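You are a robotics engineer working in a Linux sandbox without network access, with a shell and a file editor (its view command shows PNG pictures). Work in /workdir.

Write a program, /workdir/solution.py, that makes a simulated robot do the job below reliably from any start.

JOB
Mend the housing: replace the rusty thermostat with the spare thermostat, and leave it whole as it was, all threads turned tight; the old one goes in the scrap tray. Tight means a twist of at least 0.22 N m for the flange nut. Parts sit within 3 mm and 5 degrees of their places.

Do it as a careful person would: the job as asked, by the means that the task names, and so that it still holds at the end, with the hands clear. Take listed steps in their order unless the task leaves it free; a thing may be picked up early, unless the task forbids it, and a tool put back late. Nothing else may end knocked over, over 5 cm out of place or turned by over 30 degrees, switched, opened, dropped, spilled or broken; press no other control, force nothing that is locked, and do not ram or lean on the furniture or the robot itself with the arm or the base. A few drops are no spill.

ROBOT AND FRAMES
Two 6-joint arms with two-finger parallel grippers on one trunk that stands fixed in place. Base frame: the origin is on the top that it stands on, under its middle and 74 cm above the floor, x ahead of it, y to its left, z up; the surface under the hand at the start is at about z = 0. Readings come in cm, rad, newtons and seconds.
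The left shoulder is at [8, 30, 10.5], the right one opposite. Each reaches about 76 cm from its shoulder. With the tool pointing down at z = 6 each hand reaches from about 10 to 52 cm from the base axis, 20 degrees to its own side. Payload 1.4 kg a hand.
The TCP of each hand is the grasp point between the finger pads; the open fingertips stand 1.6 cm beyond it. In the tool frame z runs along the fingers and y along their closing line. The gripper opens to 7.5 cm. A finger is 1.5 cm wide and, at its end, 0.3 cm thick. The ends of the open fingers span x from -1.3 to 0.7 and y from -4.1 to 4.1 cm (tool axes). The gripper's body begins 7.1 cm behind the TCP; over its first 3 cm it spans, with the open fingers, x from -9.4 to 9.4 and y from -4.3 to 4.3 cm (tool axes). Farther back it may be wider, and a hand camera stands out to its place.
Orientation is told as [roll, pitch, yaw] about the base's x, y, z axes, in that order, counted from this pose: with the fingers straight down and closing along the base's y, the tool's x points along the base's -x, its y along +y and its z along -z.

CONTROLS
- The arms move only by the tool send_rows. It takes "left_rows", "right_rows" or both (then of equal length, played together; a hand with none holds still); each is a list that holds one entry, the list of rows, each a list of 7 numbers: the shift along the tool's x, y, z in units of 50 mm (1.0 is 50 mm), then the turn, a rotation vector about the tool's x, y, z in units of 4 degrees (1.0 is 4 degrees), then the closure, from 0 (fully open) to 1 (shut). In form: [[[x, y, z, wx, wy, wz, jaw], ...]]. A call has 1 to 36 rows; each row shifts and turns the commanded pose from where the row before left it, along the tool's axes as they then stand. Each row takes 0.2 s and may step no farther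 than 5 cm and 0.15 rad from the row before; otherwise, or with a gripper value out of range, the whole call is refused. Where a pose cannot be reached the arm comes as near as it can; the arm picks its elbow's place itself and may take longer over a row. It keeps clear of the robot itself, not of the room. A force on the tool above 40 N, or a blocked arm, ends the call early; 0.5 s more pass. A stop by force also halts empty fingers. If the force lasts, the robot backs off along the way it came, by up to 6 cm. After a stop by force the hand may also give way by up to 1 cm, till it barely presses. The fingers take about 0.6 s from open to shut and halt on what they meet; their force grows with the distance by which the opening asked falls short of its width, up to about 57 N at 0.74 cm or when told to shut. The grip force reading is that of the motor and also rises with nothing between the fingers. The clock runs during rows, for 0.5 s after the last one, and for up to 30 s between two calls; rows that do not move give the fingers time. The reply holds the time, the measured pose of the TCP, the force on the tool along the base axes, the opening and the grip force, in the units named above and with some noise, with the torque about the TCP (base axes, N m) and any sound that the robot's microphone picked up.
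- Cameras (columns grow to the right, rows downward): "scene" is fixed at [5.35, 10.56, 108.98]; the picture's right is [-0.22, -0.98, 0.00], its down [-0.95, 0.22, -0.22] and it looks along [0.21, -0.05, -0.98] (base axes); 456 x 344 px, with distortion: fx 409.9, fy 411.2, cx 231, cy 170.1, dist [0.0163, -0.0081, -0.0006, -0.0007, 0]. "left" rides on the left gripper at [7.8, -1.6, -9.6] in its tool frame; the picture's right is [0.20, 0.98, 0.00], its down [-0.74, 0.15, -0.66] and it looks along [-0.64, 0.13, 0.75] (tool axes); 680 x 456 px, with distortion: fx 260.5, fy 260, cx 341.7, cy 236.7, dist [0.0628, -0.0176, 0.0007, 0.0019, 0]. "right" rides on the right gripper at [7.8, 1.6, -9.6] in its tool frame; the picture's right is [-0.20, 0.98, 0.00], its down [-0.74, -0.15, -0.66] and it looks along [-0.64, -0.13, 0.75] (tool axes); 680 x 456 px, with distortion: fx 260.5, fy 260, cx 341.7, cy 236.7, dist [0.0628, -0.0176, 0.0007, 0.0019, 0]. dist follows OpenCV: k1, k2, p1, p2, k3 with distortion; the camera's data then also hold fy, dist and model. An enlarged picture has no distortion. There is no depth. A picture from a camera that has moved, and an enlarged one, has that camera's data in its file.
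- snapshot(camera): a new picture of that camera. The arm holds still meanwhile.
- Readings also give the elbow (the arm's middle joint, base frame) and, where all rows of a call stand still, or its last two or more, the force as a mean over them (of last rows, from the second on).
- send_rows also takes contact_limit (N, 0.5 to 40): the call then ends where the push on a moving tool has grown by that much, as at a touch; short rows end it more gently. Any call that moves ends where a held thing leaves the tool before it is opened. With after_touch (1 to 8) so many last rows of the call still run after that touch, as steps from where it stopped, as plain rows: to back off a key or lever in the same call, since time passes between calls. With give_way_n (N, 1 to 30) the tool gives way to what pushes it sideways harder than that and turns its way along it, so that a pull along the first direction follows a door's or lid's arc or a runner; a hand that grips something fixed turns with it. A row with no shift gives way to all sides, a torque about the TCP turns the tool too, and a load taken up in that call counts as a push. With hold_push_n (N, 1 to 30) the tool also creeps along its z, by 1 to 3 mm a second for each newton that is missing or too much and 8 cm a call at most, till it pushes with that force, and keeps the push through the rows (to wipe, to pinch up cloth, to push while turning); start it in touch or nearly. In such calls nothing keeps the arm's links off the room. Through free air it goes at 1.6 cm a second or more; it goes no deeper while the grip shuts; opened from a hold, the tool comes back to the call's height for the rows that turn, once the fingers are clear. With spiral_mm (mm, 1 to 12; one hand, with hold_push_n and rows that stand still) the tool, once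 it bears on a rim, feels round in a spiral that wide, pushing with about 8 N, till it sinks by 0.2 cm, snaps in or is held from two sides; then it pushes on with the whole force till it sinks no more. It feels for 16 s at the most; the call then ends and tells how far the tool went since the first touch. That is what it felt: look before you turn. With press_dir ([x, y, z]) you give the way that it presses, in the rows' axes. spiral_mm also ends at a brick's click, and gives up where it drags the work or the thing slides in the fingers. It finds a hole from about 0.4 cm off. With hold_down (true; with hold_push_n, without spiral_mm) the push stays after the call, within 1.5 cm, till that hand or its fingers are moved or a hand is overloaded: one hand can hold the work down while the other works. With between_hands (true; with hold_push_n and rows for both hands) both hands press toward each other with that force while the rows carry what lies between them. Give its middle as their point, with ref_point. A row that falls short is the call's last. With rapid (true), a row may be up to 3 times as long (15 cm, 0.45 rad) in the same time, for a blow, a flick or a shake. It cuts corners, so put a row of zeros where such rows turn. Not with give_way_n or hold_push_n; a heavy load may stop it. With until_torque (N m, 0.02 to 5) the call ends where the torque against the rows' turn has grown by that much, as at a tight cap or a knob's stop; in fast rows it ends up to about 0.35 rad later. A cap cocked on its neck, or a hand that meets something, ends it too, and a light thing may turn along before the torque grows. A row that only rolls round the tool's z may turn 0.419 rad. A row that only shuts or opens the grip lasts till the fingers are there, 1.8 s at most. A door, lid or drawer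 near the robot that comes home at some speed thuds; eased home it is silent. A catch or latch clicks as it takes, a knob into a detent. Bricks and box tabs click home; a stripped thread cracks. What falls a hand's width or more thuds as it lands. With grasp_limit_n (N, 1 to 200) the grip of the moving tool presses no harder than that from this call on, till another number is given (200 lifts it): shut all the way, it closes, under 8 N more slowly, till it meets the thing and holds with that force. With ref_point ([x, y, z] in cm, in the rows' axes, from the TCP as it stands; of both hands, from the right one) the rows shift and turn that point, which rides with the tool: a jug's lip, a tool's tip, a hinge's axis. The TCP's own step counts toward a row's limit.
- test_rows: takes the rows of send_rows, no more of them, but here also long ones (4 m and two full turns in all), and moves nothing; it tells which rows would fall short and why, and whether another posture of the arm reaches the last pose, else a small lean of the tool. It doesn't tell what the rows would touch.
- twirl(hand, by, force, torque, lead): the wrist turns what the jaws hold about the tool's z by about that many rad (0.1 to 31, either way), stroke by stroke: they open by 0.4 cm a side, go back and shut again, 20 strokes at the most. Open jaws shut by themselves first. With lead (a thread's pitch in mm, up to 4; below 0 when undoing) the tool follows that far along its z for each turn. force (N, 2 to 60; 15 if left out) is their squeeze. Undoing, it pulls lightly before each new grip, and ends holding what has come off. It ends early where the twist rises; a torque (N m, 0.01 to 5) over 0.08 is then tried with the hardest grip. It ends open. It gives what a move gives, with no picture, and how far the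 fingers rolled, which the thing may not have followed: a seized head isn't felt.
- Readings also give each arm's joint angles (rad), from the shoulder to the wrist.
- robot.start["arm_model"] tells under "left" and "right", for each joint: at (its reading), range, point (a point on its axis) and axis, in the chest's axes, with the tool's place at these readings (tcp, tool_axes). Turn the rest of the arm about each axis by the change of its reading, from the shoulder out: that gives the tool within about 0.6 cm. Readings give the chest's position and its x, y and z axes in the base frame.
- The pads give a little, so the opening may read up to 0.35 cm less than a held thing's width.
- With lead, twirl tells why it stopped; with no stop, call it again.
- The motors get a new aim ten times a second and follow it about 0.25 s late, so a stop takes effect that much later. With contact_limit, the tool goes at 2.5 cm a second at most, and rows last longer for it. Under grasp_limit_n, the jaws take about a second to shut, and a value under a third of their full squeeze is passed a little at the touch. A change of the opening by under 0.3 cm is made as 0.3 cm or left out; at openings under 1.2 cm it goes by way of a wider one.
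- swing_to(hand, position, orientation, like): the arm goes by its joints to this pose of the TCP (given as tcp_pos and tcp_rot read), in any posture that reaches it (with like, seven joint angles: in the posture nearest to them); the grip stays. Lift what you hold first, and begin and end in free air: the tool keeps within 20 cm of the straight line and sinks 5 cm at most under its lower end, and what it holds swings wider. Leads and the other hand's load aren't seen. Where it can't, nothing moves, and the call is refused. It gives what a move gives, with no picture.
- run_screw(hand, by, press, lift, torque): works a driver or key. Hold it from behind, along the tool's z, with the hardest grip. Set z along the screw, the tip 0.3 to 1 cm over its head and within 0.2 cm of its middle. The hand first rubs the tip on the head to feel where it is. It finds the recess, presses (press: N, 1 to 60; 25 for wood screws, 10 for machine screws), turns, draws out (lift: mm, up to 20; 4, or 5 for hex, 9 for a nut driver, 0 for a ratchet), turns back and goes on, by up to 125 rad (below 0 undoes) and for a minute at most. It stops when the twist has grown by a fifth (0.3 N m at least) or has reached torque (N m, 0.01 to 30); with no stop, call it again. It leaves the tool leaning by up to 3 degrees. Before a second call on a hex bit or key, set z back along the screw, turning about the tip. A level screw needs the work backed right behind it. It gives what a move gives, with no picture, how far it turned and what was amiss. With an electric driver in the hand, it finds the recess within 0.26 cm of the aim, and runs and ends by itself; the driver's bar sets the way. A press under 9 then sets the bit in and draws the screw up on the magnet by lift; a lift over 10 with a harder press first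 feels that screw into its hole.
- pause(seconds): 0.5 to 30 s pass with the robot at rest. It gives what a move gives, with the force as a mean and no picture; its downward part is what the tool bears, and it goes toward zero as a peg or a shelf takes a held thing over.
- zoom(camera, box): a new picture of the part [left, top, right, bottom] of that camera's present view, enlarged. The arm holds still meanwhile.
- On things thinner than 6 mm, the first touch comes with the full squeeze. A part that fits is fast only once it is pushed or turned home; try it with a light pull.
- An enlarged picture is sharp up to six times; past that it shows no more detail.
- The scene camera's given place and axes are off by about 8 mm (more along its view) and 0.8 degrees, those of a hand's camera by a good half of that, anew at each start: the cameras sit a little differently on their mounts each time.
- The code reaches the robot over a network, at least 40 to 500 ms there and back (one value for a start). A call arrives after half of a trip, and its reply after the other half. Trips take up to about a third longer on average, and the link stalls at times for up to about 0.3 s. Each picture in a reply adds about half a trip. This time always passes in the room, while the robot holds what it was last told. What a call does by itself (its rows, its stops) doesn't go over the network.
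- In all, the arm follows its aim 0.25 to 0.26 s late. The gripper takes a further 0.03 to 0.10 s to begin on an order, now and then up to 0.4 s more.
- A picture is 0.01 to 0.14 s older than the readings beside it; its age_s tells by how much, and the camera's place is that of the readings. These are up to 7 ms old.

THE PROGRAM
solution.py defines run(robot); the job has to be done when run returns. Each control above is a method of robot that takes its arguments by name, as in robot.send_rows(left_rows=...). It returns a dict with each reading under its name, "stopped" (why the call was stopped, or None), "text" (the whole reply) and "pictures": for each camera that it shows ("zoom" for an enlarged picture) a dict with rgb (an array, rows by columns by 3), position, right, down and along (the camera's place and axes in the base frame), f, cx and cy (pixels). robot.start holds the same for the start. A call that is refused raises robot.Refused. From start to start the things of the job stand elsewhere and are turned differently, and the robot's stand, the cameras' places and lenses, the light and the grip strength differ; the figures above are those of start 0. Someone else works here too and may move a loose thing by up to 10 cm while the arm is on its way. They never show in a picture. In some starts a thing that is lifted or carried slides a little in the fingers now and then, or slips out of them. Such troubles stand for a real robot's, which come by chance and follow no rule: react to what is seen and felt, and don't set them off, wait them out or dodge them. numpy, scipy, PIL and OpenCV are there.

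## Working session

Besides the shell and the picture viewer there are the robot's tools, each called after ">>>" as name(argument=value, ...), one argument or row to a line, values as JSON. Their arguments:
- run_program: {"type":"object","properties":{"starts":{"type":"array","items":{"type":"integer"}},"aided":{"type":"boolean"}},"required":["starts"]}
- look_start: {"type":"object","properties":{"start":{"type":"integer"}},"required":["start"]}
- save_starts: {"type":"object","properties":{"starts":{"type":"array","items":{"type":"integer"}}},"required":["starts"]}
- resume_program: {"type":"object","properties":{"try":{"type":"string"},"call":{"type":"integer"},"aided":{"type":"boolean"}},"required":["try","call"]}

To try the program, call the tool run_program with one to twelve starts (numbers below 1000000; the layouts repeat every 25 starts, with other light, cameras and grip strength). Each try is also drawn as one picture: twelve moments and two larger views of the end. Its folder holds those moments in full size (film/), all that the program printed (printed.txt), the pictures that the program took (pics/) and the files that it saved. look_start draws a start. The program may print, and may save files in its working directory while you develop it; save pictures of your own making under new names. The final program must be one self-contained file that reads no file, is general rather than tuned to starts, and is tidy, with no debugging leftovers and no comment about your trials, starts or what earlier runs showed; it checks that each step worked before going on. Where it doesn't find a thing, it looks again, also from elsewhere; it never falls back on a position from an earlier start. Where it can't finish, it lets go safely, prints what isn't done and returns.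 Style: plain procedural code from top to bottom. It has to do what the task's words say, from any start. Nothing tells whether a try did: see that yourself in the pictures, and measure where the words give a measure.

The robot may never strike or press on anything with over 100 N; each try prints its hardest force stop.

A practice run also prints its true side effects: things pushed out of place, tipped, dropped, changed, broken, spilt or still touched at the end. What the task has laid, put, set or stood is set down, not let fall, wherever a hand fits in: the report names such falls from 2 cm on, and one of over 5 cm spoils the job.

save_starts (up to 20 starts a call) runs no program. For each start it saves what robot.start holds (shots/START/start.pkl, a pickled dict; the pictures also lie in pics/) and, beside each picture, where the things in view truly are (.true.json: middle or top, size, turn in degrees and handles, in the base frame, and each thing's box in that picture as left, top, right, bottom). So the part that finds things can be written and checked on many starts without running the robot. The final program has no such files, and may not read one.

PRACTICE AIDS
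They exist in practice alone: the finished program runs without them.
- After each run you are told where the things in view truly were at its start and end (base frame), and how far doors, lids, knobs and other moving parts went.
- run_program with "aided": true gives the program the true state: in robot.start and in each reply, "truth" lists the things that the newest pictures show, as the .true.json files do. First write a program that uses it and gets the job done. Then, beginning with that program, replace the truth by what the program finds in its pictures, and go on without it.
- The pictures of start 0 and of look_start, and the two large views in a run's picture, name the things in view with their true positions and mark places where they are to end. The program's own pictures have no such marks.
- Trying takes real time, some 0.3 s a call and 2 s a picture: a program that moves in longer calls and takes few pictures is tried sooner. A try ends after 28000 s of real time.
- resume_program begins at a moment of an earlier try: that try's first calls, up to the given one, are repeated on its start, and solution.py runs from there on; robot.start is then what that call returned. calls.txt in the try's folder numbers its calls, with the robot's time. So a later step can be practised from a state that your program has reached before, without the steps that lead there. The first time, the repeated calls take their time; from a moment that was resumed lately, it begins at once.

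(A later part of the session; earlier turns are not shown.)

```bash
cd /workdir; cat src/d_arm.py src/e_see.py
```

```text
# ---------------------------------------------------------------- the arms and their errors

JOINTS = [0, 1, 3, 4, 5, 6]
FULL_WIDTH = 7.5
LEAST_BEND = np.radians(22)     # an arm is never stretched straighter than this
PLAY = np.radians(.14)      # slack of the shoulder's upright joint, to either side
LAG = np.radians([.22, .2, .18, .18, .15, .18])     # how far friction and slack hold each joint back
# Doubt about the terms of a hand's error: joint offsets, slack, tool, base, and what comes and goes.
PASSING_DOUBT = np.radians([.08, .04, .05, .15, .1, .07])
ERROR_DOUBT = np.r_[np.radians([.8, 1, 1, 1.7, 1.7, 3.2, .05]), spread(.15, .15, .15, .3, .3, .3),
                    spread(1.5, 1.5, .3, .5, .5, 3), PASSING_DOUBT]

link = {}       # the robot, and the hand that is at work
hands = {}      # name: what is known of that hand
things = {}     # name: model, pose, and what carries it


class Trouble(Exception):
    """A step can't be done."""


class Mishap(Trouble):
    """A step went wrong and may be tried again."""


def shoulder(hand):
    return apply(hand['chest'], hand['points'][0])


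def forward(hand, q):
    """The tool's pose at these joint angles, and its Jacobian."""
    pose, points, axes = hand['chest'], [], []
    for axis, point, angle in zip(hand['axes'], hand['points'], q - hand['zero']):
        points.append(apply(pose, point))
        axes.append(pose[:3, :3] @ axis)
        turn = cv2.Rodrigues(axis * angle)[0]
        pose = pose @ frame(point - turn @ point, turn)
    pose = pose @ hand['tool']
    return pose, np.vstack([np.cross(axes, pose[:3, 3] - points).T, np.transpose(axes)])


def gap_between(pose, target):
    """The shift and turn from one pose to another, along the base's axes."""
    return np.r_[target[:3, 3] - pose[:3, 3], cv2.Rodrigues(target[:3, :3] @ pose[:3, :3].T)[0][:, 0]]


def shifted(pose, gap):
    return frame(pose[:3, 3] + gap[:3], cv2.Rodrigues(gap[3:])[0] @ pose[:3, :3])


def joints_for(hand, target, q=None):
    """Joint angles for this pose of the tool, whether or not they lie within the joints' ranges."""
    if q is None:
        azimuth = heading(target[:3, 3] - shoulder(hand))
        swing, roll = np.radians([azimuth, wrap(heading(-target[:3, 0]) - azimuth)]) * np.sign(hand['axes'][[0, 5], 2])
        q = np.r_[swing, 0, 1.7, 1.3, 1.57, roll]
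    scale = np.array([1, 1, 1, 20, 20, 20])
    for _ in range(25):
        pose, jacobian = forward(hand, q)
        gap, jacobian = gap_between(pose, target) * scale, jacobian * scale[:, None]
        if norm(gap) < .003:
            return q
        step = np.linalg.solve(jacobian.T @ jacobian + .1 * np.eye(6), jacobian.T @ gap)
        q = q + step * min(1, .4 / np.abs(step).max())
    return np.full(6, 9.)


def joint_margin(hand, q):
    return float(np.degrees(np.minimum(q - hand['ranges'][:, 0], hand['ranges'][:, 1] - q).min()))


def error_terms(hand, q, slack=0.):
    """How each term of the error model shifts and turns the tool."""
    pose, jacobian = forward(hand, q)
    base = np.eye(6)
    base[:3, 3:] = np.cross(np.eye(3), pose[:3, 3] - shoulder(hand)).T
    return np.hstack([jacobian, jacobian[:, :1] * slack, np.kron(np.eye(2), pose[:3, :3]), base, jacobian])


def reading_for(hand, target):
    """The reading at which the tool truly has this pose, and the joint angles there."""
    read, q = shifted(target, gap_between(hand['pose'], hand['read'])), None
    for _ in range(2):
        q = joints_for(hand, read, q)
        error = error_terms(hand, q) @ hand['error']
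        read = frame(target[:3, 3] - error[:3], cv2.Rodrigues(-error[3:])[0] @ target[:3, :3])
    return read, q


def set_reading(hand, read, q=None):
    """Take in the tool's read pose and work out its true one."""
    q = hand['q'] if q is None else q
    exact = joints_for(hand, read, q)
    q = exact if np.abs(exact - q).max() < .5 else q
    hand['slack'] = float(np.clip(hand['slack'] + (q[0] - hand['q'][0]) / PLAY, -1, 1))
    hand['travel'] += norm(q - hand['q'])
    hand.update(read=read, q=q, pose=shifted(read, error_terms(hand, q, hand['slack']) @ hand['error']))


def age_error(hand):
    """Forget the passing part of the error, the more the farther the arm has moved."""
    keep = np.r_[np.ones(len(ERROR_DOUBT) - 6), np.full(6, .9 * np.exp(-hand['travel'] / .5))]
    hand['error'] = hand['error'] * keep
    hand['doubt'] = hand['doubt'] * np.outer(keep, keep) + np.diag((1 - keep ** 2) * ERROR_DOUBT ** 2)
    hand['travel'] = 0.
    set_reading(hand, hand['read'])


def learn_error(hand, true):
    """Update the error model with a measured pose of the tool (a Kalman step)."""
    terms = error_terms(hand, hand['q'], hand['slack'])
    gain = hand['doubt'] @ terms.T @ inv(terms @ hand['doubt'] @ terms.T
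                                         + np.diag(spread(.01, .01, .01, .07, .07, .07) ** 2))
    hand['error'] = hand['error'] + gain @ (gap_between(hand['read'], true) - terms @ hand['error'])
    hand['doubt'] = hand['doubt'] - gain @ terms @ hand['doubt']
    set_reading(hand, hand['read'])


def pose_doubt(hand):
    """Standard deviations of the tool's true pose, along its own axes."""
    terms = np.kron(np.eye(2), hand['pose'][:3, :3].T) @ error_terms(hand, hand['q'])
    return np.sqrt(np.diag(terms @ hand['doubt'] @ terms.T))


def read_pose(reply, name):
    return frame(reply[name + '_tcp_pos'], Rotation.from_euler('xyz', reply[name + '_tcp_rot']).as_matrix() @ TOOL_DOWN)


def new_hand(name, start):
    model, lens = start['arm_model'][name], start['pictures'][name]
    axes, points, zero, ranges = (np.array(model[key], float)[JOINTS] for key in ('axis', 'point', 'at', 'range'))
    upper_arm, forearm = np.diff(points[1:4], axis=0)
    ranges[2, 0] = zero[2] - np.arccos(upper_arm @ forearm / norm(upper_arm) / norm(forearm)) + LEAST_BEND
    mount = inv(read_pose(start, name)) @ camera_pose(lens)
    error = np.zeros(len(ERROR_DOUBT))
    error[6] = -PLAY
    return dict(name=name, chest=frame(start['chest position'], np.transpose(start['chest axes'])),
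                axes=axes / norm(axes, axis=1)[:, None], points=points, zero=zero, ranges=ranges,
                tool=frame(model['tcp'], Rotation.from_matrix(np.transpose(model['tool_axes'])).as_matrix()),
                q=zero, error=error, doubt=np.diag(ERROR_DOUBT ** 2), slack=0., travel=0.,
                lens=lens, given_mount=mount, mount=mount, jaw=0., aim=read_pose(start, name),
                drag=np.zeros(6), sag=np.zeros(6))


def take_in(reply):
    for name, hand in hands.items():
        set_reading(hand, read_pose(reply, name), np.array(reply[name + '_joint angles'])[JOINTS])
        hand.update(width=reply[name + '_width'], force=np.array(reply[name + '_contact_force']),
                    torque=np.array(reply[name + '_torque']))
    return reply


def pose_of(name):
    """The pose of a hand or a thing; what is held or stacked moves with its carrier."""
    if name in hands:
        return hands[name]['pose']
    return EYE if name is None else pose_of(things[name]['on']) @ things[name]['pose']


def placed(name):
    """Whether it is known where a thing is."""
    return name not in things or not things[name]['lost'] and placed(things[name]['on'])


def put(name, pose, on=None):
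    """Note a thing's pose in the base frame, and what carries it."""
    things[name].update(pose=inv(pose_of(on)) @ pose, on=on, lost=False)


def heights_of(name, pose):
    """The heights of a thing's lowest and highest points at this pose."""
    heights = apply(pose, things[name]['points'])[:, 2]
    return heights.min(), heights.max()


def tool_pose(place, yaw, tilt=0., toward=0.):
    """The tool pointing down, its camera opposite the heading yaw, leaning by tilt toward a heading."""
    lean = cv2.Rodrigues(np.cross(level(toward), UP) * np.radians(tilt))[0]
    return frame(place, lean @ frame(yaw=yaw)[:3, :3] @ TOOL_DOWN)


def raised(pose, height):
    return frame((0, 0, height)) @ pose


def miss(pose, target):
    """How far apart two poses of the tool are; a degree counts as 0.6 mm."""
    gap = gap_between(pose, target)
    return norm(gap[:3]) + 3.5 * norm(gap[3:])


# ---------------------------------------------------------------- moving

def send(hand, rows, **options):
    """Play rows and keep track of the commanded pose; tell whether they ran without the stop that was asked for."""
    for first in range(0, len(rows), 36):
        chunk = np.array(rows[first:first + 36], float)
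        reply = take_in(link['robot'].send_rows(**{hand['name'] + '_rows': [chunk.tolist()]}, **options))
        hand['jaw'] = chunk[-1, 6]
        for row in chunk:
            hand['aim'] = hand['aim'] @ twist(np.r_[row[:3] * 5, np.radians(row[3:6] * 4)])
        if reply['stopped']:
            hand['aim'] = hand['read']
            if 'until_torque' not in options:
                raise Mishap(f"the {hand['name']} hand was stopped: {reply['stopped']}")
            return False
    return True


def rows_between(pose, target, jaw):
    """Rows that lead straight from one commanded pose to another."""
    shift, rotation = np.split(untwist(inv(pose) @ target), 2)
    count = int(max(1, np.ceil(norm(shift) / 3), np.ceil(norm(rotation) / .147)))
    return [[*(cv2.Rodrigues(-rotation * k / count)[0] @ shift / count / 5), *np.degrees(rotation / count) / 4, jaw]
            for k in range(count)]


def jaw_rows(width):
    return [[0, 0, 0, 0, 0, 0, 1 - width / FULL_WIDTH]]


def set_jaws(hand, width, force=200):
    send(hand, jaw_rows(width) * (1 if width else 2), grasp_limit_n=force)


def true_joints(hand):
    return hand['q'] + np.r_[hand['error'][6] * hand['slack'], np.zeros(5)]


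def aim_for(hand, pose, before):
    """What to command for a true pose, aiming off for friction and sag, and the joint angles there."""
    read, q = reading_for(hand, pose)
    if joint_margin(hand, q) < -18:
        raise Mishap(f"the {hand['name']} hand can't reach that far")
    hand['drag'] = np.where(np.abs(q - before) > 7e-4, np.sign(q - before) * LAG, hand['drag'])
    return shifted(read, forward(hand, q)[1] @ (hand['drag'] + hand['sag'])), q


def follow(hand, path, width=None, **options):
    """Go through these true poses; first set the jaws, if a width is given."""
    rows = [] if width is None else jaw_rows(width)
    jaw, aim, q = rows[0][6] if rows else hand['jaw'], hand['aim'], true_joints(hand)
    for pose in path:
        ahead, q = aim_for(hand, pose, q)
        rows += rows_between(aim, ahead, jaw)
        aim = ahead
    return send(hand, rows, **options)


def step_to(hand, pose):
    """Go to a near pose by the joints. Rows add up small errors in the commanded pose; this clears them."""
    aim, q = aim_for(hand, pose, true_joints(hand))
    if joint_margin(hand, joints_for(hand, aim, q)) < 1:
        return follow(hand, line(hand['pose'], pose, 1.))
    try:
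        reply = take_in(link['robot'].swing_to(
            hand=hand['name'], position=aim[:3, 3].tolist(), like=np.insert(q, 2, 0).tolist(),
            orientation=Rotation.from_matrix(aim[:3, :3] @ TOOL_DOWN).as_euler('xyz').tolist()))
    except link['robot'].Refused:
        return follow(hand, line(hand['pose'], pose, 1.))
    hand['aim'] = hand['read'] if reply['stopped'] else aim
    if reply['stopped']:
        raise Mishap(f"the {hand['name']} hand was stopped: {reply['stopped']}")


def note_sag(hand, target, share=1.):
    """In free air, what the joints fall short by is added to their aims, up to a bound."""
    short = reading_for(hand, target)[1] - true_joints(hand)
    hand['sag'] = np.clip(hand['sag'] + share * np.clip(short, -.012, .012), -.025, .025)


def line(pose, target, step):
    gap = gap_between(pose, target)
    count = int(max(1, np.ceil(norm(gap[:3]) / step), np.ceil(norm(gap[3:]) / .13)))
    return [shifted(pose, gap * k / count) for k in range(1, count + 1)]


def trim(hand, target, within):
    """Correct the hand's pose in free air until it is within so much of the target."""
    sag = hand['sag']
    for _ in range(6):
        if miss(hand['pose'], target) < within:
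            break
        note_sag(hand, target, .7)
        step_to(hand, target)
    if miss(hand['pose'], target) > within + .15:       # something is in the way
        hand['sag'] = sag


def move(hand, target, within=.3, step=1.):
    """Go straight to a nearby pose."""
    follow(hand, line(hand['pose'], target, step))
    trim(hand, target, within)


# ---------------------------------------------------------------- finding a way

POST = lathe([(3.5, z) for z in range(0, 60, 2)], sides=12)
COLUMN = lathe([(5.5, z) for z in range(-10, 16, 2)], sides=16)     # round each shoulder
BODY = [solid(block(-9.4, 9.4, -4.3, 4.3, -11.5, -7.1), 'dark'),
        solid(block(-9.4, 2, -7.5, 7.5, -20, -8.5), 'dark')]


def reach_to_spare(hand, pose):
    """How many degrees the joints have left at this pose; below zero it is out of reach."""
    return joint_margin(hand, reading_for(hand, pose)[1])


def load_of(hand):
    return next((name for name, thing in things.items() if thing['on'] == hand['name']), None)


def obstacles(*skip):
    """Points on all that stands in the hands' way."""
    return np.vstack([POST] + [COLUMN + shoulder(hand) for hand in hands.values()]
                     + [apply(pose_of(name), thing['points']) for name, thing in things.items()
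                        if placed(name) and thing['on'] not in hands and name not in skip])


def room(solids, pose, points):
    """The gap between these solids at this pose and the nearest of the points."""
    local = apply(inv(pose), points)
    gap = 6.
    for body in solids:
        near = local[norm(local - body['middle'], axis=1) < body['radius'] + gap]
        if len(near):
            gap = min(gap, (near @ body['planes'][:, :3].T + body['planes'][:, 3]).max(1).min())
    return gap


def aloft(hand, pose, height):
    """The pose raised to a height, leaning outward as far as the wrist needs."""
    place = np.r_[pose[:2, 3], max(height, pose[2, 3])]
    outward = np.cross(level(heading(place - shoulder(hand))), UP)
    for tilt in np.radians(np.arange(0, 50, 4)):
        leaning = frame(place, cv2.Rodrigues(outward * tilt)[0] @ pose[:3, :3])
        if reach_to_spare(hand, leaning) > 1:
            return leaning
    return frame(place, pose[:3, :3])


def route(hand, target, height):
    """Up, across at this height and down again, in short steps of the joints; None if out of reach."""
    poses = [aloft(hand, hand['pose'], z) for z in np.arange(height, hand['pose'][2, 3], -3)[::-1]]
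    poses += [aloft(hand, target, z) for z in np.arange(height, target[2, 3], -3)]
    corners = [true_joints(hand)] + [reading_for(hand, pose)[1] for pose in poses + [target]]
    if min(joint_margin(hand, q) for q in corners[1:]) < -1:
        return None
    path = []
    for a, b in zip(corners, corners[1:]):
        gap = gap_between(forward(hand, a)[0], forward(hand, b)[0])
        count = int(max(1, np.ceil(norm(gap[:3]) / 2.4), np.ceil(max(norm(gap[3:]), np.abs(b - a).max()) / .125)))
        for q in np.linspace(a, b, count + 1)[1:]:
            path.append(shifted(forward(hand, q)[0], error_terms(hand, q) @ hand['error']))
    return path[:-1] + [target]


def clear_way(hand, target):
    """The lowest way to a pose that keeps the gripper and its load clear of everything."""
    load, solids, points = load_of(hand), BODY + finger_model(hand['width']), obstacles()
    if load:
        solids = solids + [solid(apply(things[load]['pose'], things[load]['points']), None)]
    corners = np.vstack([body['points'] for body in solids])
    best, way = -np.inf, None
    for height in range(0, 28, 2):
        path = route(hand, target, height)
        if path is None:
            continue
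        poses = [hand['pose']] + [step for a, b in zip([hand['pose']] + path, path) for step in line(a, b, 1.3)]
        gaps = np.array([[room(solids, pose, points), apply(pose, corners)[:, 2].min() - CLUTTER_HEIGHT]
                         for pose in poses])
        places = np.array([pose[:2, 3] for pose in poses])
        near_ends = [gaps[k] - .3 + norm(places - places[k], axis=1)[:, None] * [.3, 1.5] for k in (0, -1)]
        margin = (gaps - np.minimum(np.min(near_ends, 0), 1.5)).min()
        if margin > best:
            best, way = margin, path
        if best > 0:
            break
    if best < -1:
        raise Mishap(f"the {hand['name']} hand has no clear way")
    return way


def round_shoulder(hand, bearing, distance, height, yaw):
    """A pose of the hand at this bearing and distance from its shoulder."""
    return aloft(hand, tool_pose(shoulder(hand) * [1, 1, 0] + distance * level(bearing), yaw), height)


def go_home(hand):
    outward = 20 * np.sign(shoulder(hand)[1])
    follow(hand, clear_way(hand, round_shoulder(hand, outward, 22, 16.5, outward)))


def travel(hand, target, within=.3):
    """Go to a pose, once the other hand is out of the way."""
    if link['working'] not in (None, hand['name']):
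        go_home(hands[link['working']])
    link['working'] = hand['name']
    follow(hand, clear_way(hand, target))
    step_to(hand, target)
    trim(hand, target, within)


# ---------------------------------------------------------------- looking

def enlarge(hand, box):
    view = link['robot'].zoom(camera=hand['name'], box=[float(b) for b in box])['pictures']['zoom']
    set_reading(hand, camera_pose(view) @ inv(hand['given_mount']))
    return view


def look(hand, centre, radius):
    """An enlarged picture of what lies within radius of this point."""
    lens = hand['lens']
    size = np.array(lens['rgb'].shape[1::-1])
    point = apply(inv(hand['pose'] @ hand['mount']), centre)
    half = np.minimum(lens['f'] * radius / max(point[2], 3) * size / size[1], size / 2)
    middle = np.clip(project(lens, point), half, size - half)
    return enlarge(hand, [*(middle - half), *(middle + half)])


def gripper(hand):
    return [(PALM, hand['pose']), (finger_model(hand['width']), hand['pose'])]


def hiding(names):
    """The grippers and all known things but these, as models with their poses."""
    return ([part for hand in hands.values() for part in gripper(hand)]
            + [(things[name]['model'], pose_of(name)) for name in things if placed(name) and name not in names])


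def shot(hand, view, names, origin, base=EYE):
    """What fit needs of one picture: these things as a group with that origin, in the frame base."""
    return (view, inv(base) @ hand['pose'] @ hand['mount'],
            [(things[name]['model'], inv(origin) @ pose_of(name)) for name in names],
            [(model, inv(base) @ pose) for model, pose in hiding(names)])


def calibrate_camera(hand):
    """Find where the camera truly sits from the outlines of the fingers."""
    pivot, shots = frame(hand['given_mount'][:3, 3]), []
    for width, box in ((1.5, (240, 150, 440, 284)), (4.1, (240, 150, 440, 284)), (FULL_WIDTH, (130, 150, 570, 445))):
        set_jaws(hand, width)
        shots.append((enlarge(hand, box), hand['given_mount'],
                      [(finger_model(hand['width']), inv(pivot))], [(PALM, EYE)]))
    pose, match = fit(shots, pivot, spread(.35, .35, .35, .3, .3, .3))
    hand['mount'] = pivot @ inv(pose) @ hand['given_mount']
    return match > .5


def stack():
    """The housing and the parts on it that can't turn."""
    return ['housing'] + [n for n in ('gasket', 'elbow') if things[n]['on'] == 'housing']


def in_view(hand, point):
    seen = apply(inv(hand['pose'] @ hand['mount']), point)
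    size = np.array(hand['lens']['rgb'].shape[1::-1])
    return seen[2] > 3 and (np.abs(project(hand['lens'], seen) / size - .5) < .47).all()


def locate_hand(hand):
    """Measure the hand's true pose against the housing; tell whether that worked."""
    centre = apply(pose_of('housing'), (0, 0, 4))
    if not in_view(hand, centre):
        return False
    view = look(hand, centre, 10)
    age_error(hand)
    least = spread(.15, .15, .15, .5, .5, .5)
    sigma = np.maximum(1.5 * pose_doubt(hand), least)
    pose, found = EYE, False
    for names in [stack()] + [['housing']] * (len(stack()) > 1):    # the parts on it help, but they have some play
        fitted, match = fit([shot(hand, view, names, hand['pose'], hand['pose'])], pose, sigma,
                            100 if sigma[:3].max() > .3 else 25)
        if match > .5:
            pose, found, sigma = fitted, True, least
    if found:
        learn_error(hand, hand['pose'] @ inv(pose))
    return found


def fit_thing(hand, view, name, pose, sigma, axes=None, starts=60):
    """Fit a thing, beginning at a pose; sigma is the doubt about its middle, along its own axes or the given ones."""
    local = inv(pose) @ frame(apply(pose, things[name]['middle']), pose[:3, :3] if axes is None else axes)
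    found, match = fit([shot(hand, view, [name], pose_of(name) @ local)], pose @ local, sigma, starts)
    return found @ inv(local), match


def measure(hand, name, sigma, axes=None):
    """Measure a thing where it is thought to be; tell whether it is there."""
    thing, before = things[name], pose_of(name)
    view = look(hand, apply(before, thing['middle']), thing['radius'] + 1 + 2 * sigma[:2].max())
    pose, match = fit_thing(hand, view, name, before, sigma, axes)
    if match < thing['match']:
        return False
    turn = yaw_of(inv(before) @ pose)
    put(name, pose @ frame(yaw=wrap(turn, thing['period']) - turn), thing['on'])
    return True
```

```bash
cd /workdir; cat src/f_spot.py src/h_nut.py
```

```text
# ---------------------------------------------------------------- searching the bench

CELL = .25
BENCH = np.stack(np.meshgrid(np.arange(6, 50, CELL), np.arange(-56, 56, CELL), [0.], indexing='ij'), -1)[:, :, 0]
# Ranges of log(red / green) and of log(blue / green), counted from the colour of the bench.
COLOURS = dict(bench=(-.13, .13, -.16, .1), blue=(-.6, 0, .17, .8), green=(-.8, -.22, -.45, .05),
               wood=(.22, .6, -.45, -.08), brass=(.15, .7, -1.6, -.35), rust=(.35, .9, -.6, 0),
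               red=(.55, 2, -.4, .4), steel=(0, .28, .08, .4), any=(-9, 9, -9, 9))

ORIENTATIONS = Rotation.from_quat(np.random.default_rng(0).normal(size=(900, 4))).as_matrix()

bare = np.zeros(BENCH.shape[:2], bool)      # where the bench was seen to be free


def overview(hand):
    return enlarge(hand, (0, 0, *hand['lens']['rgb'].shape[1::-1]))


def colour_maps(hand, view, pixels, seen):
    """For each colour, which of these pixels show it."""
    rgb = sample(cv2.GaussianBlur(view['rgb'].astype('f4'), (0, 0), .8) + 4, pixels * seen[..., None])
    chroma = np.log(rgb[..., [0, 2]] / rgb[..., 1:2])
    if 'bench colour' not in hand:
        hand['bench colour'] = np.median(chroma[seen], 0)
    u, v = np.moveaxis(chroma - hand['bench colour'], 2, 0)
    return {name: seen & (u > a) & (u < b) & (v > c) & (v < d) for name, (a, b, c, d) in COLOURS.items()}


def coloured_like(bodies, maps):
    return np.any([maps[body['colour']] for body in bodies if body['colour']], 0).astype('f4')


def from_above(hand, view, height, parts):
    """For each colour, where the picture shows it on a level plane at this height, clear of these parts."""
    camera, cells = hand['pose'] @ hand['mount'], BENCH + height * UP
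    points = apply(inv(camera), cells)
    pixels = project(view, np.maximum(points, [-np.inf, -np.inf, .1]))
    seen = (points[..., 2] > 3) & (pixels > 1).all(2) & (pixels < np.array(view['rgb'].shape[1::-1]) - 2).all(2)
    seen &= norm(BENCH - camera[:3, 3] * [1, 1, 0], axis=2) < 48
    for model, pose in parts:
        eye, rays = apply(inv(pose), camera[:3, 3]), (cells[seen] - camera[:3, 3]) @ pose[:3, :3]
        seen[seen] = np.min([entry(body, eye, rays, .15) for body in model if body['planes'] is not None], 0) > 1
    return colour_maps(hand, view, pixels, seen)


def silhouette(outlines, size):
    """A square picture of this size, filled within the hull of each set of pixels."""
    image = np.zeros((size, size), 'u1')
    for pixels in outlines:
        cv2.fillConvexPoly(image, cv2.convexHull((pixels + size // 2).round().astype('i4')), 1)
    return image


def guesses(hand, view, name, height, fallen=False):
    """Upright poses at this height where the picture shows the colour and shape of a thing's first solid.

    Of a thing that may have fallen, any of its colours will do.
    """
    thing = things[name]
    colour, top = thing['model'][0]['colour'], thing['model'][0]['points'][:, 2].max()
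    bodies = [body for body in thing['model'] if body['colour'] == colour and body['points'][:, 2].min() < top]
    if fallen:
        bodies, top = thing['model'], thing['top'] / 2
    maps = from_above(hand, view, height + top, hiding(stack() if name == 'housing' else [name]))
    key, yaws, scores = coloured_like(bodies, maps), range(0, 180, 10), []
    for yaw in yaws:
        inside = silhouette([apply(frame(yaw=yaw), body['points'])[:, 1::-1] / CELL for body in bodies],
                            2 * int(thing['radius'] / CELL) + 13)
        around = cv2.dilate(inside, np.ones((9, 9))) - cv2.dilate(inside, np.ones((3, 3)))
        scores.append((cv2.filter2D(key - maps['bench'], -1, inside.astype('f4'))
                       - cv2.filter2D(key, -1, around.astype('f4')) / 2) / inside.sum())
    best, turns, poses = np.max(scores, 0), np.argmax(scores, 0), []
    while len(poses) < 3 and best.max() > (0 if fallen else .12):
        cell = np.unravel_index(best.argmax(), best.shape)
        poses.append(frame(BENCH[cell] + height * UP, yaw=yaws[turns[cell]]))
        best[norm(BENCH - BENCH[cell], axis=2) < thing['radius'] + 1] = 0
    return poses


def tumbled(hand, view, name, place):
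    """Poses of any orientation, lying near this place, whose silhouettes best cover a thing's colours in a picture."""
    thing, camera, step = things[name], hand['pose'] @ hand['mount'], 5
    pixels = np.dstack(np.meshgrid(*(np.arange(0, n, step) for n in view['rgb'].shape[1::-1])))
    maps = colour_maps(hand, view, pixels, np.ones(pixels.shape[:2], bool))
    key = coloured_like(thing['model'], maps)
    key -= (1 - key) * (.3 + .7 * (maps['bench'] | maps['blue']))
    options = []
    for axes in ORIENTATIONS:
        pose = frame(-axes @ thing['middle'], axes)
        middle = place - heights_of(name, pose)[0] * UP
        seen = inv(camera) @ frame(middle) @ pose
        centre = project(view, apply(seen, thing['middle']))
        outlines = [(project(view, apply(seen, body['points'])) - centre) / step for body in thing['model']]
        shape = silhouette(outlines, 2 * int(min(np.abs(np.vstack(outlines)).max(), 150)) + 3)
        cover = cv2.filter2D(key, -1, shape.astype('f4'), borderType=cv2.BORDER_CONSTANT)
        pixel = pixels[np.unravel_index(cover.argmax(), cover.shape)]
        ray = camera[:3, :3] @ np.r_[(pixel - [view['cx'], view['cy']]) / view['f'], 1]
        options.append((cover.max() / shape.sum(), cover.max(),
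                        frame(camera[:3, 3] + ray * (middle[2] - camera[2, 3]) / ray[2]) @ pose))
    return [pose for share, _, pose in sorted(options, key=lambda option: -option[1])[:24] if share > .15]


def best_pose(hand, view, name, upright, sigma, fallen):
    """A thing's pose in a close picture, or None: about one of these upright poses or, if it has fallen, any other."""
    names = stack() if name == 'housing' else [name]
    fits = [fit([shot(hand, view, names, pose_of(name))], pose @ frame(yaw=turn), sigma, 100)
            for pose in upright for turn in range(0, things[name]['period'], things[name]['stride'])]
    for guess in tumbled(hand, view, name, upright[0][:3, 3]) if fallen else ():
        pose, match = fit_thing(hand, view, name, guess, spread(.3, .3, .4, 10, 10, 10))
        fits.append((pose, match - .04))
    pose, match = max(fits, key=lambda result: result[1])
    return pose if match > things[name]['match'] + .08 else None


def spot(hand, view, name, fallen=False):
    """Look closely wherever an overview suggests a thing; give its pose, or None."""
    thing = things[name]
    sigma = spread(1.5, 1.5, 1, 2.5, 2.5, 8) if name == 'housing' else spread(.7, .7, .3, 1, 1, 10)
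    hints = [guess for height in thing['heights'] for guess in guesses(hand, view, name, height)]
    for guess in guesses(hand, view, name, 0, True) if fallen else ():
        if all(norm((guess - hint)[:2, 3]) > 1.5 for hint in hints):
            hints.append(guess)
    for guess in hints:
        close = look(hand, apply(guess, thing['middle']), thing['radius'] + 2)
        pose = best_pose(hand, close, name, [guess], sigma, fallen)
        if pose is not None:
            return pose


def spot_on_housing(hand, name):
    """Look for a thing in its seat, or caught askew above it; tell whether it is there."""
    thing = things[name]
    seat = pose_of('housing') @ thing['seat']
    if in_view(hand, apply(seat, thing['middle'])):
        view = look(hand, apply(seat, thing['middle']), thing['radius'] + max(thing['rise'], 2.5))
        pose = best_pose(hand, view, name, [raised(seat, thing['rise'] * share) for share in (.5, 0, 1)],
                         spread(.3, .3, .5, 7, 7, 10), True)
        if pose is not None:
            put(name, pose, 'housing' if norm((pose - seat)[:2, 3]) < .6 and tilt_of(pose) < 25 else None)
    return placed(name)


def lookouts(hand):
    """Poses from which the hand's camera covers its side of the bench."""
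    inward = -np.sign(shoulder(hand)[1])
    return [round_shoulder(hand, bearing * inward, 22, 18, yaw * inward)
            for bearing, yaw in ((40, 45), (60, 90), (25, -10), (-30, 70))]


def viewpoints(hand, point):
    """Poses from which the hand's camera looks at this point of the bench."""
    offset = point[:2] - shoulder(hand)[:2]
    distance, poses = np.clip(norm(offset) - 4, 20, 30), []
    for aside in (0, 25, -25):
        bearing = heading(offset) + aside
        yaw = heading(offset - (distance - 8) * level(bearing)[:2])
        poses.append(round_shoulder(hand, bearing, distance, 17, yaw))
    return [pose for pose in poses if reach_to_spare(hand, pose) > 0]


def find_housing(hand):
    """Find the housing, and from it where the hand truly is."""
    near = viewpoints(hand, pose_of('housing')[:3, 3]) if placed('housing') else []
    for pose in near + lookouts(hand):
        travel(hand, pose, 1)
        seen = spot(hand, overview(hand), 'housing')
        if seen is not None:
            if not placed('housing'):
                put('housing', frame(seen[:3, 3] * [1, 1, 0], yaw=yaw_of(seen)))
            learn_error(hand, pose_of('housing') @ inv(seen) @ hand['pose'])
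            return
    raise Trouble(f"the {hand['name']} hand can't find the housing")


def look_for(hand, names, fallen=False):
    """Note the bare bench in the hand's view, and those of these things that it shows."""
    locate_hand(hand)
    view = overview(hand)
    bare[from_above(hand, view, 0, gripper(hand))['bench']] = True
    for name in names:
        pose = None if placed(name) else spot(hand, view, name, fallen)
        if pose is not None:
            put(name, pose)


def find(name):
    """Search for a lost thing, first round its last place and then all over the bench."""
    if placed(name):
        return
    last, part = pose_of(name)[:3, 3], 'seat' in things[name]
    order = sorted(hands.values(), key=lambda hand: norm(shoulder(hand) - last))
    tour = [(hand, pose) for hand in order for pose in viewpoints(hand, last) + lookouts(hand)]
    for hand, pose in tour:
        travel(hand, pose, 1)
        look_for(hand, [name], part)
        if placed(name) or part and spot_on_housing(hand, name):
            return
    raise Trouble(f"the {name} can't be found")


def survey():
    """Find the housing with both hands, and map the bench."""
    wanted = ('gasket rest', 'spare thermostat', 'tray')
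    for hand in hands.values():
        go_home(hand)
        for pose in lookouts(hand):
            if calibrate_camera(hand):
                break
            travel(hand, pose, 1)
    for hand in hands.values():
        find_housing(hand)
        for pose in lookouts(hand):
            travel(hand, pose, 1)
            look_for(hand, wanted)
    for name in wanted:
        find(name)


# ---------------------------------------------------------------- the nuts

NUT_OPEN = 2.           # the jaws' opening between two strokes
PITCH = .125
NUT_FREE = STUD_TOP - .27       # an undone nut rests on the stud's tip at this height
NUT_GRIP = frame((.2, 0, .27 + TIP), TOOL_DOWN)
TIGHT = .34             # N m as read: the 0.22 that the job asks for, the wrist's friction, and a margin


def stud(name, height, yaw=0.):
    """The pose of a nut on its stud; yaw is counted in the base frame."""
    return frame(apply(pose_of('housing'), (0, things[name]['side'] * STUD_Y, height)), yaw=yaw)


def choose_strokes(name):
    """Note the hand, and the sixth of a turn through which it has most room to work this nut."""
    solids, points, options = BODY + finger_model(NUT_OPEN), obstacles(*NUTS), []
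    points = points[(points[:, 2] > NUT_SEAT + .2) & (norm(points[:, :2] - stud(name, 0)[:2, 3], axis=1) > .6)]
    outward = yaw_of(pose_of('housing')) + 90 * things[name]['side']
    for hand in hands.values():
        for first in outward + np.arange(-94, 35, 2):
            spare = min(reach_to_spare(hand, stud(name, z, yaw) @ NUT_GRIP)
                        for z in (NUT_SEAT, NUT_FREE + 1.2) for yaw in (first, first + 60))
            if spare > 2:
                gaps = [room(solids, stud(name, NUT_SEAT, yaw) @ NUT_GRIP, points) for yaw in first + np.arange(0, 61, 10)]
                merit = np.minimum(gaps, .6).mean() + .05 * min(spare, 4) - abs(first + 30 - outward) / 1000
                options.append((merit, hand['name'], first))
    if not options:
        raise Trouble(f'neither hand reaches the {name}')
    things[name].update(hand=hands[max(options)[1]], first=max(options)[2])


def height_of(name):
    return pose_of(name)[2, 3]


def hand_yaw(hand, name):
    """The yaw of the hand that works this nut, in the range of its strokes."""
    middle = things[name]['first'] + 30
    return middle + wrap(heading(-hand['pose'][:3, 0]) - middle)


def arc(hand, name, end, step=7.6, push=0.):
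    """Poses that turn the hand round the nut's axis to this yaw, in steps of about so many degrees."""
    begin = hand_yaw(hand, name)
    yaws = np.linspace(begin, end, max(1, int(round(abs(end - begin) / step))) + 1)[1:]
    return [stud(name, height_of(name) - push, yaw) @ NUT_GRIP for yaw in yaws]


def go_round(hand, name, yaw):
    """Open the jaws and go round the nut to this yaw."""
    path = arc(hand, name, yaw)
    follow(hand, path, NUT_OPEN)
    step_to(hand, path[-1])
    note_sag(hand, path[-1], .3)
    trim(hand, path[-1], .2)
    if miss(hand['pose'], path[-1]) > .45:
        raise Mishap(f"the fingers don't get round the {name}")


def measure_nut(hand, name):
    locate_hand(hand)
    if not any(measure(hand, name, spread(aside, aside, rise, 1, 1, 15)) for aside, rise in ((.05, .1), (.15, .3))):
        lose(name, "isn't on its stud")


def view_nut(hand, name):
    """Measure the hand and the nut, from the end of the stroke where the pipe hides least of it."""
    go_round(hand, name, things[name]['first'] + 60 * (things[name]['side'] < 0))
    measure_nut(hand, name)


def over_nut(name, height):
    """The hand's pose for gripping the nut if it were at this height, turned where the fingers have room."""
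    return stud(name, height, things[name]['first'] + 30 - 15 * things[name]['side']) @ NUT_GRIP


def inspect_nut(name):
    """Measure a nut from above, without touching anything; give its yaw."""
    hand = things[name]['hand']
    ready_jaws(hand, things[name]['opening'])
    travel(hand, aloft(hand, over_nut(name, NUT_FREE + 2), 0))
    measure_nut(hand, name)
    return yaw_of(pose_of(name))


def reach_nut(hand, name):
    """Bring the open fingers down round a nut that is on its stud."""
    inspect_nut(name)
    move(hand, over_nut(name, NUT_FREE + .9), .1, .4)
    follow(hand, line(hand['pose'], over_nut(name, height_of(name)), .4))
    if hand['pose'][2, 3] > over_nut(name, height_of(name))[2, 3] + .35:
        raise Mishap(f"the fingers don't get round the {name}")


def turn_nut(hand, name, end, step=7.6, push=0., **options):
    """Grip the nut and turn it until the hand has this yaw; tell whether it got there without a stop."""
    begin = hand_yaw(hand, name)
    done = follow(hand, arc(hand, name, end, step, push), 0, **options)
    yaw = hand_yaw(hand, name)
    put(name, stud(name, min(height_of(name) + PITCH * (yaw - begin) / 360, NUT_FREE), yaw), 'housing')
    if hand['width'] < 1:
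        raise Mishap(f"the fingers don't have the {name}")
    return done


def stroke(hand, name, way, **options):
    """Go back with open jaws to a pair of flats, and turn the nut: way is 1 to undo it, -1 to do it up."""
    end = things[name]['first'] + 30 + 30 * way
    go_round(hand, name, end - way * ((way * (end - yaw_of(pose_of(name))) - 5) % 60 + 5))
    return turn_nut(hand, name, end, **options)


def lifts_off(hand, name):
    """Pull lightly on the gripped nut; if it comes, the hand holds it from now on."""
    gripping = hand['pose']
    follow(hand, line(gripping, raised(gripping, .8), .2))
    if hand['pose'][2, 3] - gripping[2, 3] > .4:
        put(name, hand['pose'] @ inv(NUT_GRIP), hand['name'])
        return True
    follow(hand, [gripping])
    return False


def undo_nut(name):
    """Unscrew a nut, lift it off and park it on the bench."""
    find(name)
    if things[name]['on'] == 'housing':
        choose_strokes(name)
        hand = things[name]['hand']
        reach_nut(hand, name)
        for count in range(1, 80):
            stroke(hand, name, 1)
            if height_of(name) > NUT_FREE - .04 and lifts_off(hand, name):
                break
            if count % 6 == 1:
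                view_nut(hand, name)
        else:
            raise Trouble(f"the {name} doesn't come off")
    bring(name, bench_goals)


def stud_goal(name):
    return [(0, stud(name, NUT_FREE, things[name]['first'] + 60))]


def start_thread(hand, name, goal):
    """Set the held nut on its stud and turn it until a pull no longer lifts it."""
    for _ in range(4):
        insert(hand, name, goal)
        if not workable(hand, name, goal, inv(things[name]['pose'])):
            raise Mishap(f'the {name} has slid in the fingers')
        set_jaws(hand, 0)
        put(name, pose_of(name), 'housing')
        turn_nut(hand, name, things[name]['first'], 4, .3)
        for _ in range(3):
            stroke(hand, name, -1, push=.3)
        if not lifts_off(hand, name):
            return
    raise Mishap(f"the {name} doesn't take the thread")


def twist_at_rest(hand):
    """The mean of several readings of the twist against doing the nut up."""
    return np.mean([take_in(link['robot'].pause(seconds=.5))[hand['name'] + '_torque'][2] for _ in range(5)])


def wind_up(hand, name):
    """Twist the gripped nut harder by small steps; tell whether it resists with the wanted twist."""
    flats = hand['width']
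    for yaw in np.arange(hand_yaw(hand, name) - 1.5, things[name]['first'] - 3, -1.5):
        turn_nut(hand, name, yaw)
        pried = hand['width'] - flats       # the nut's corners pry the jaws open as they begin to slip
        if (hand['torque'][2] > TIGHT - .04 or pried > .06) and twist_at_rest(hand) > TIGHT - .04 * (pried > .06):
            return True
        if pried > .1:
            break
    return False


def tighten(hand, name):
    """Do the nut up, slowly near its seat, until it is tight."""
    for count in range(1, 80):
        near, loose = height_of(name) < NUT_SEAT + .18, height_of(name) > NUT_FREE - .12
        stopped = not stroke(hand, name, -1, step=2.5 if near else 7.6, push=.3 * loose, until_torque=.15)
        if stopped and wind_up(hand, name):
            break
        if stopped or count % 6 == 0:
            view_nut(hand, name)
    else:
        raise Trouble(f"the {name} doesn't come tight")
    gripped = hand_yaw(hand, name)
    set_jaws(hand, NUT_OPEN)
    withdraw(hand, 2.4)
    things[name]['tight at'] = inspect_nut(name)
    if wrap(things[name]['tight at'] - gripped, 60) > 7:
        raise Mishap(f'the {name} has turned back')
    if height_of(name) > NUT_SEAT + .25:
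        raise Trouble(f'the {name} binds above its seat')


def refit_nut(name):
    """Put a nut back on its stud, unless it is there, and tighten it."""
    hand = things[name]['hand']
    find(name)
    if things[name]['on'] == 'housing':
        reach_nut(hand, name)
    else:
        bring(name, stud_goal, 'housing', start_thread)
    tighten(hand, name)


def secure_nuts():
    """Work on one nut may nudge the elbow, which turns the other back: tighten anew until neither has moved."""
    for _ in range(6):
        moved = next((name for name in NUTS if things[name]['lost']
                      or wrap(inspect_nut(name) - things[name]['tight at'], 60) > 1.5), None)
        if moved is None:
            return
        persist(refit_nut, moved)
    raise Trouble("the nuts don't stay tight")
```

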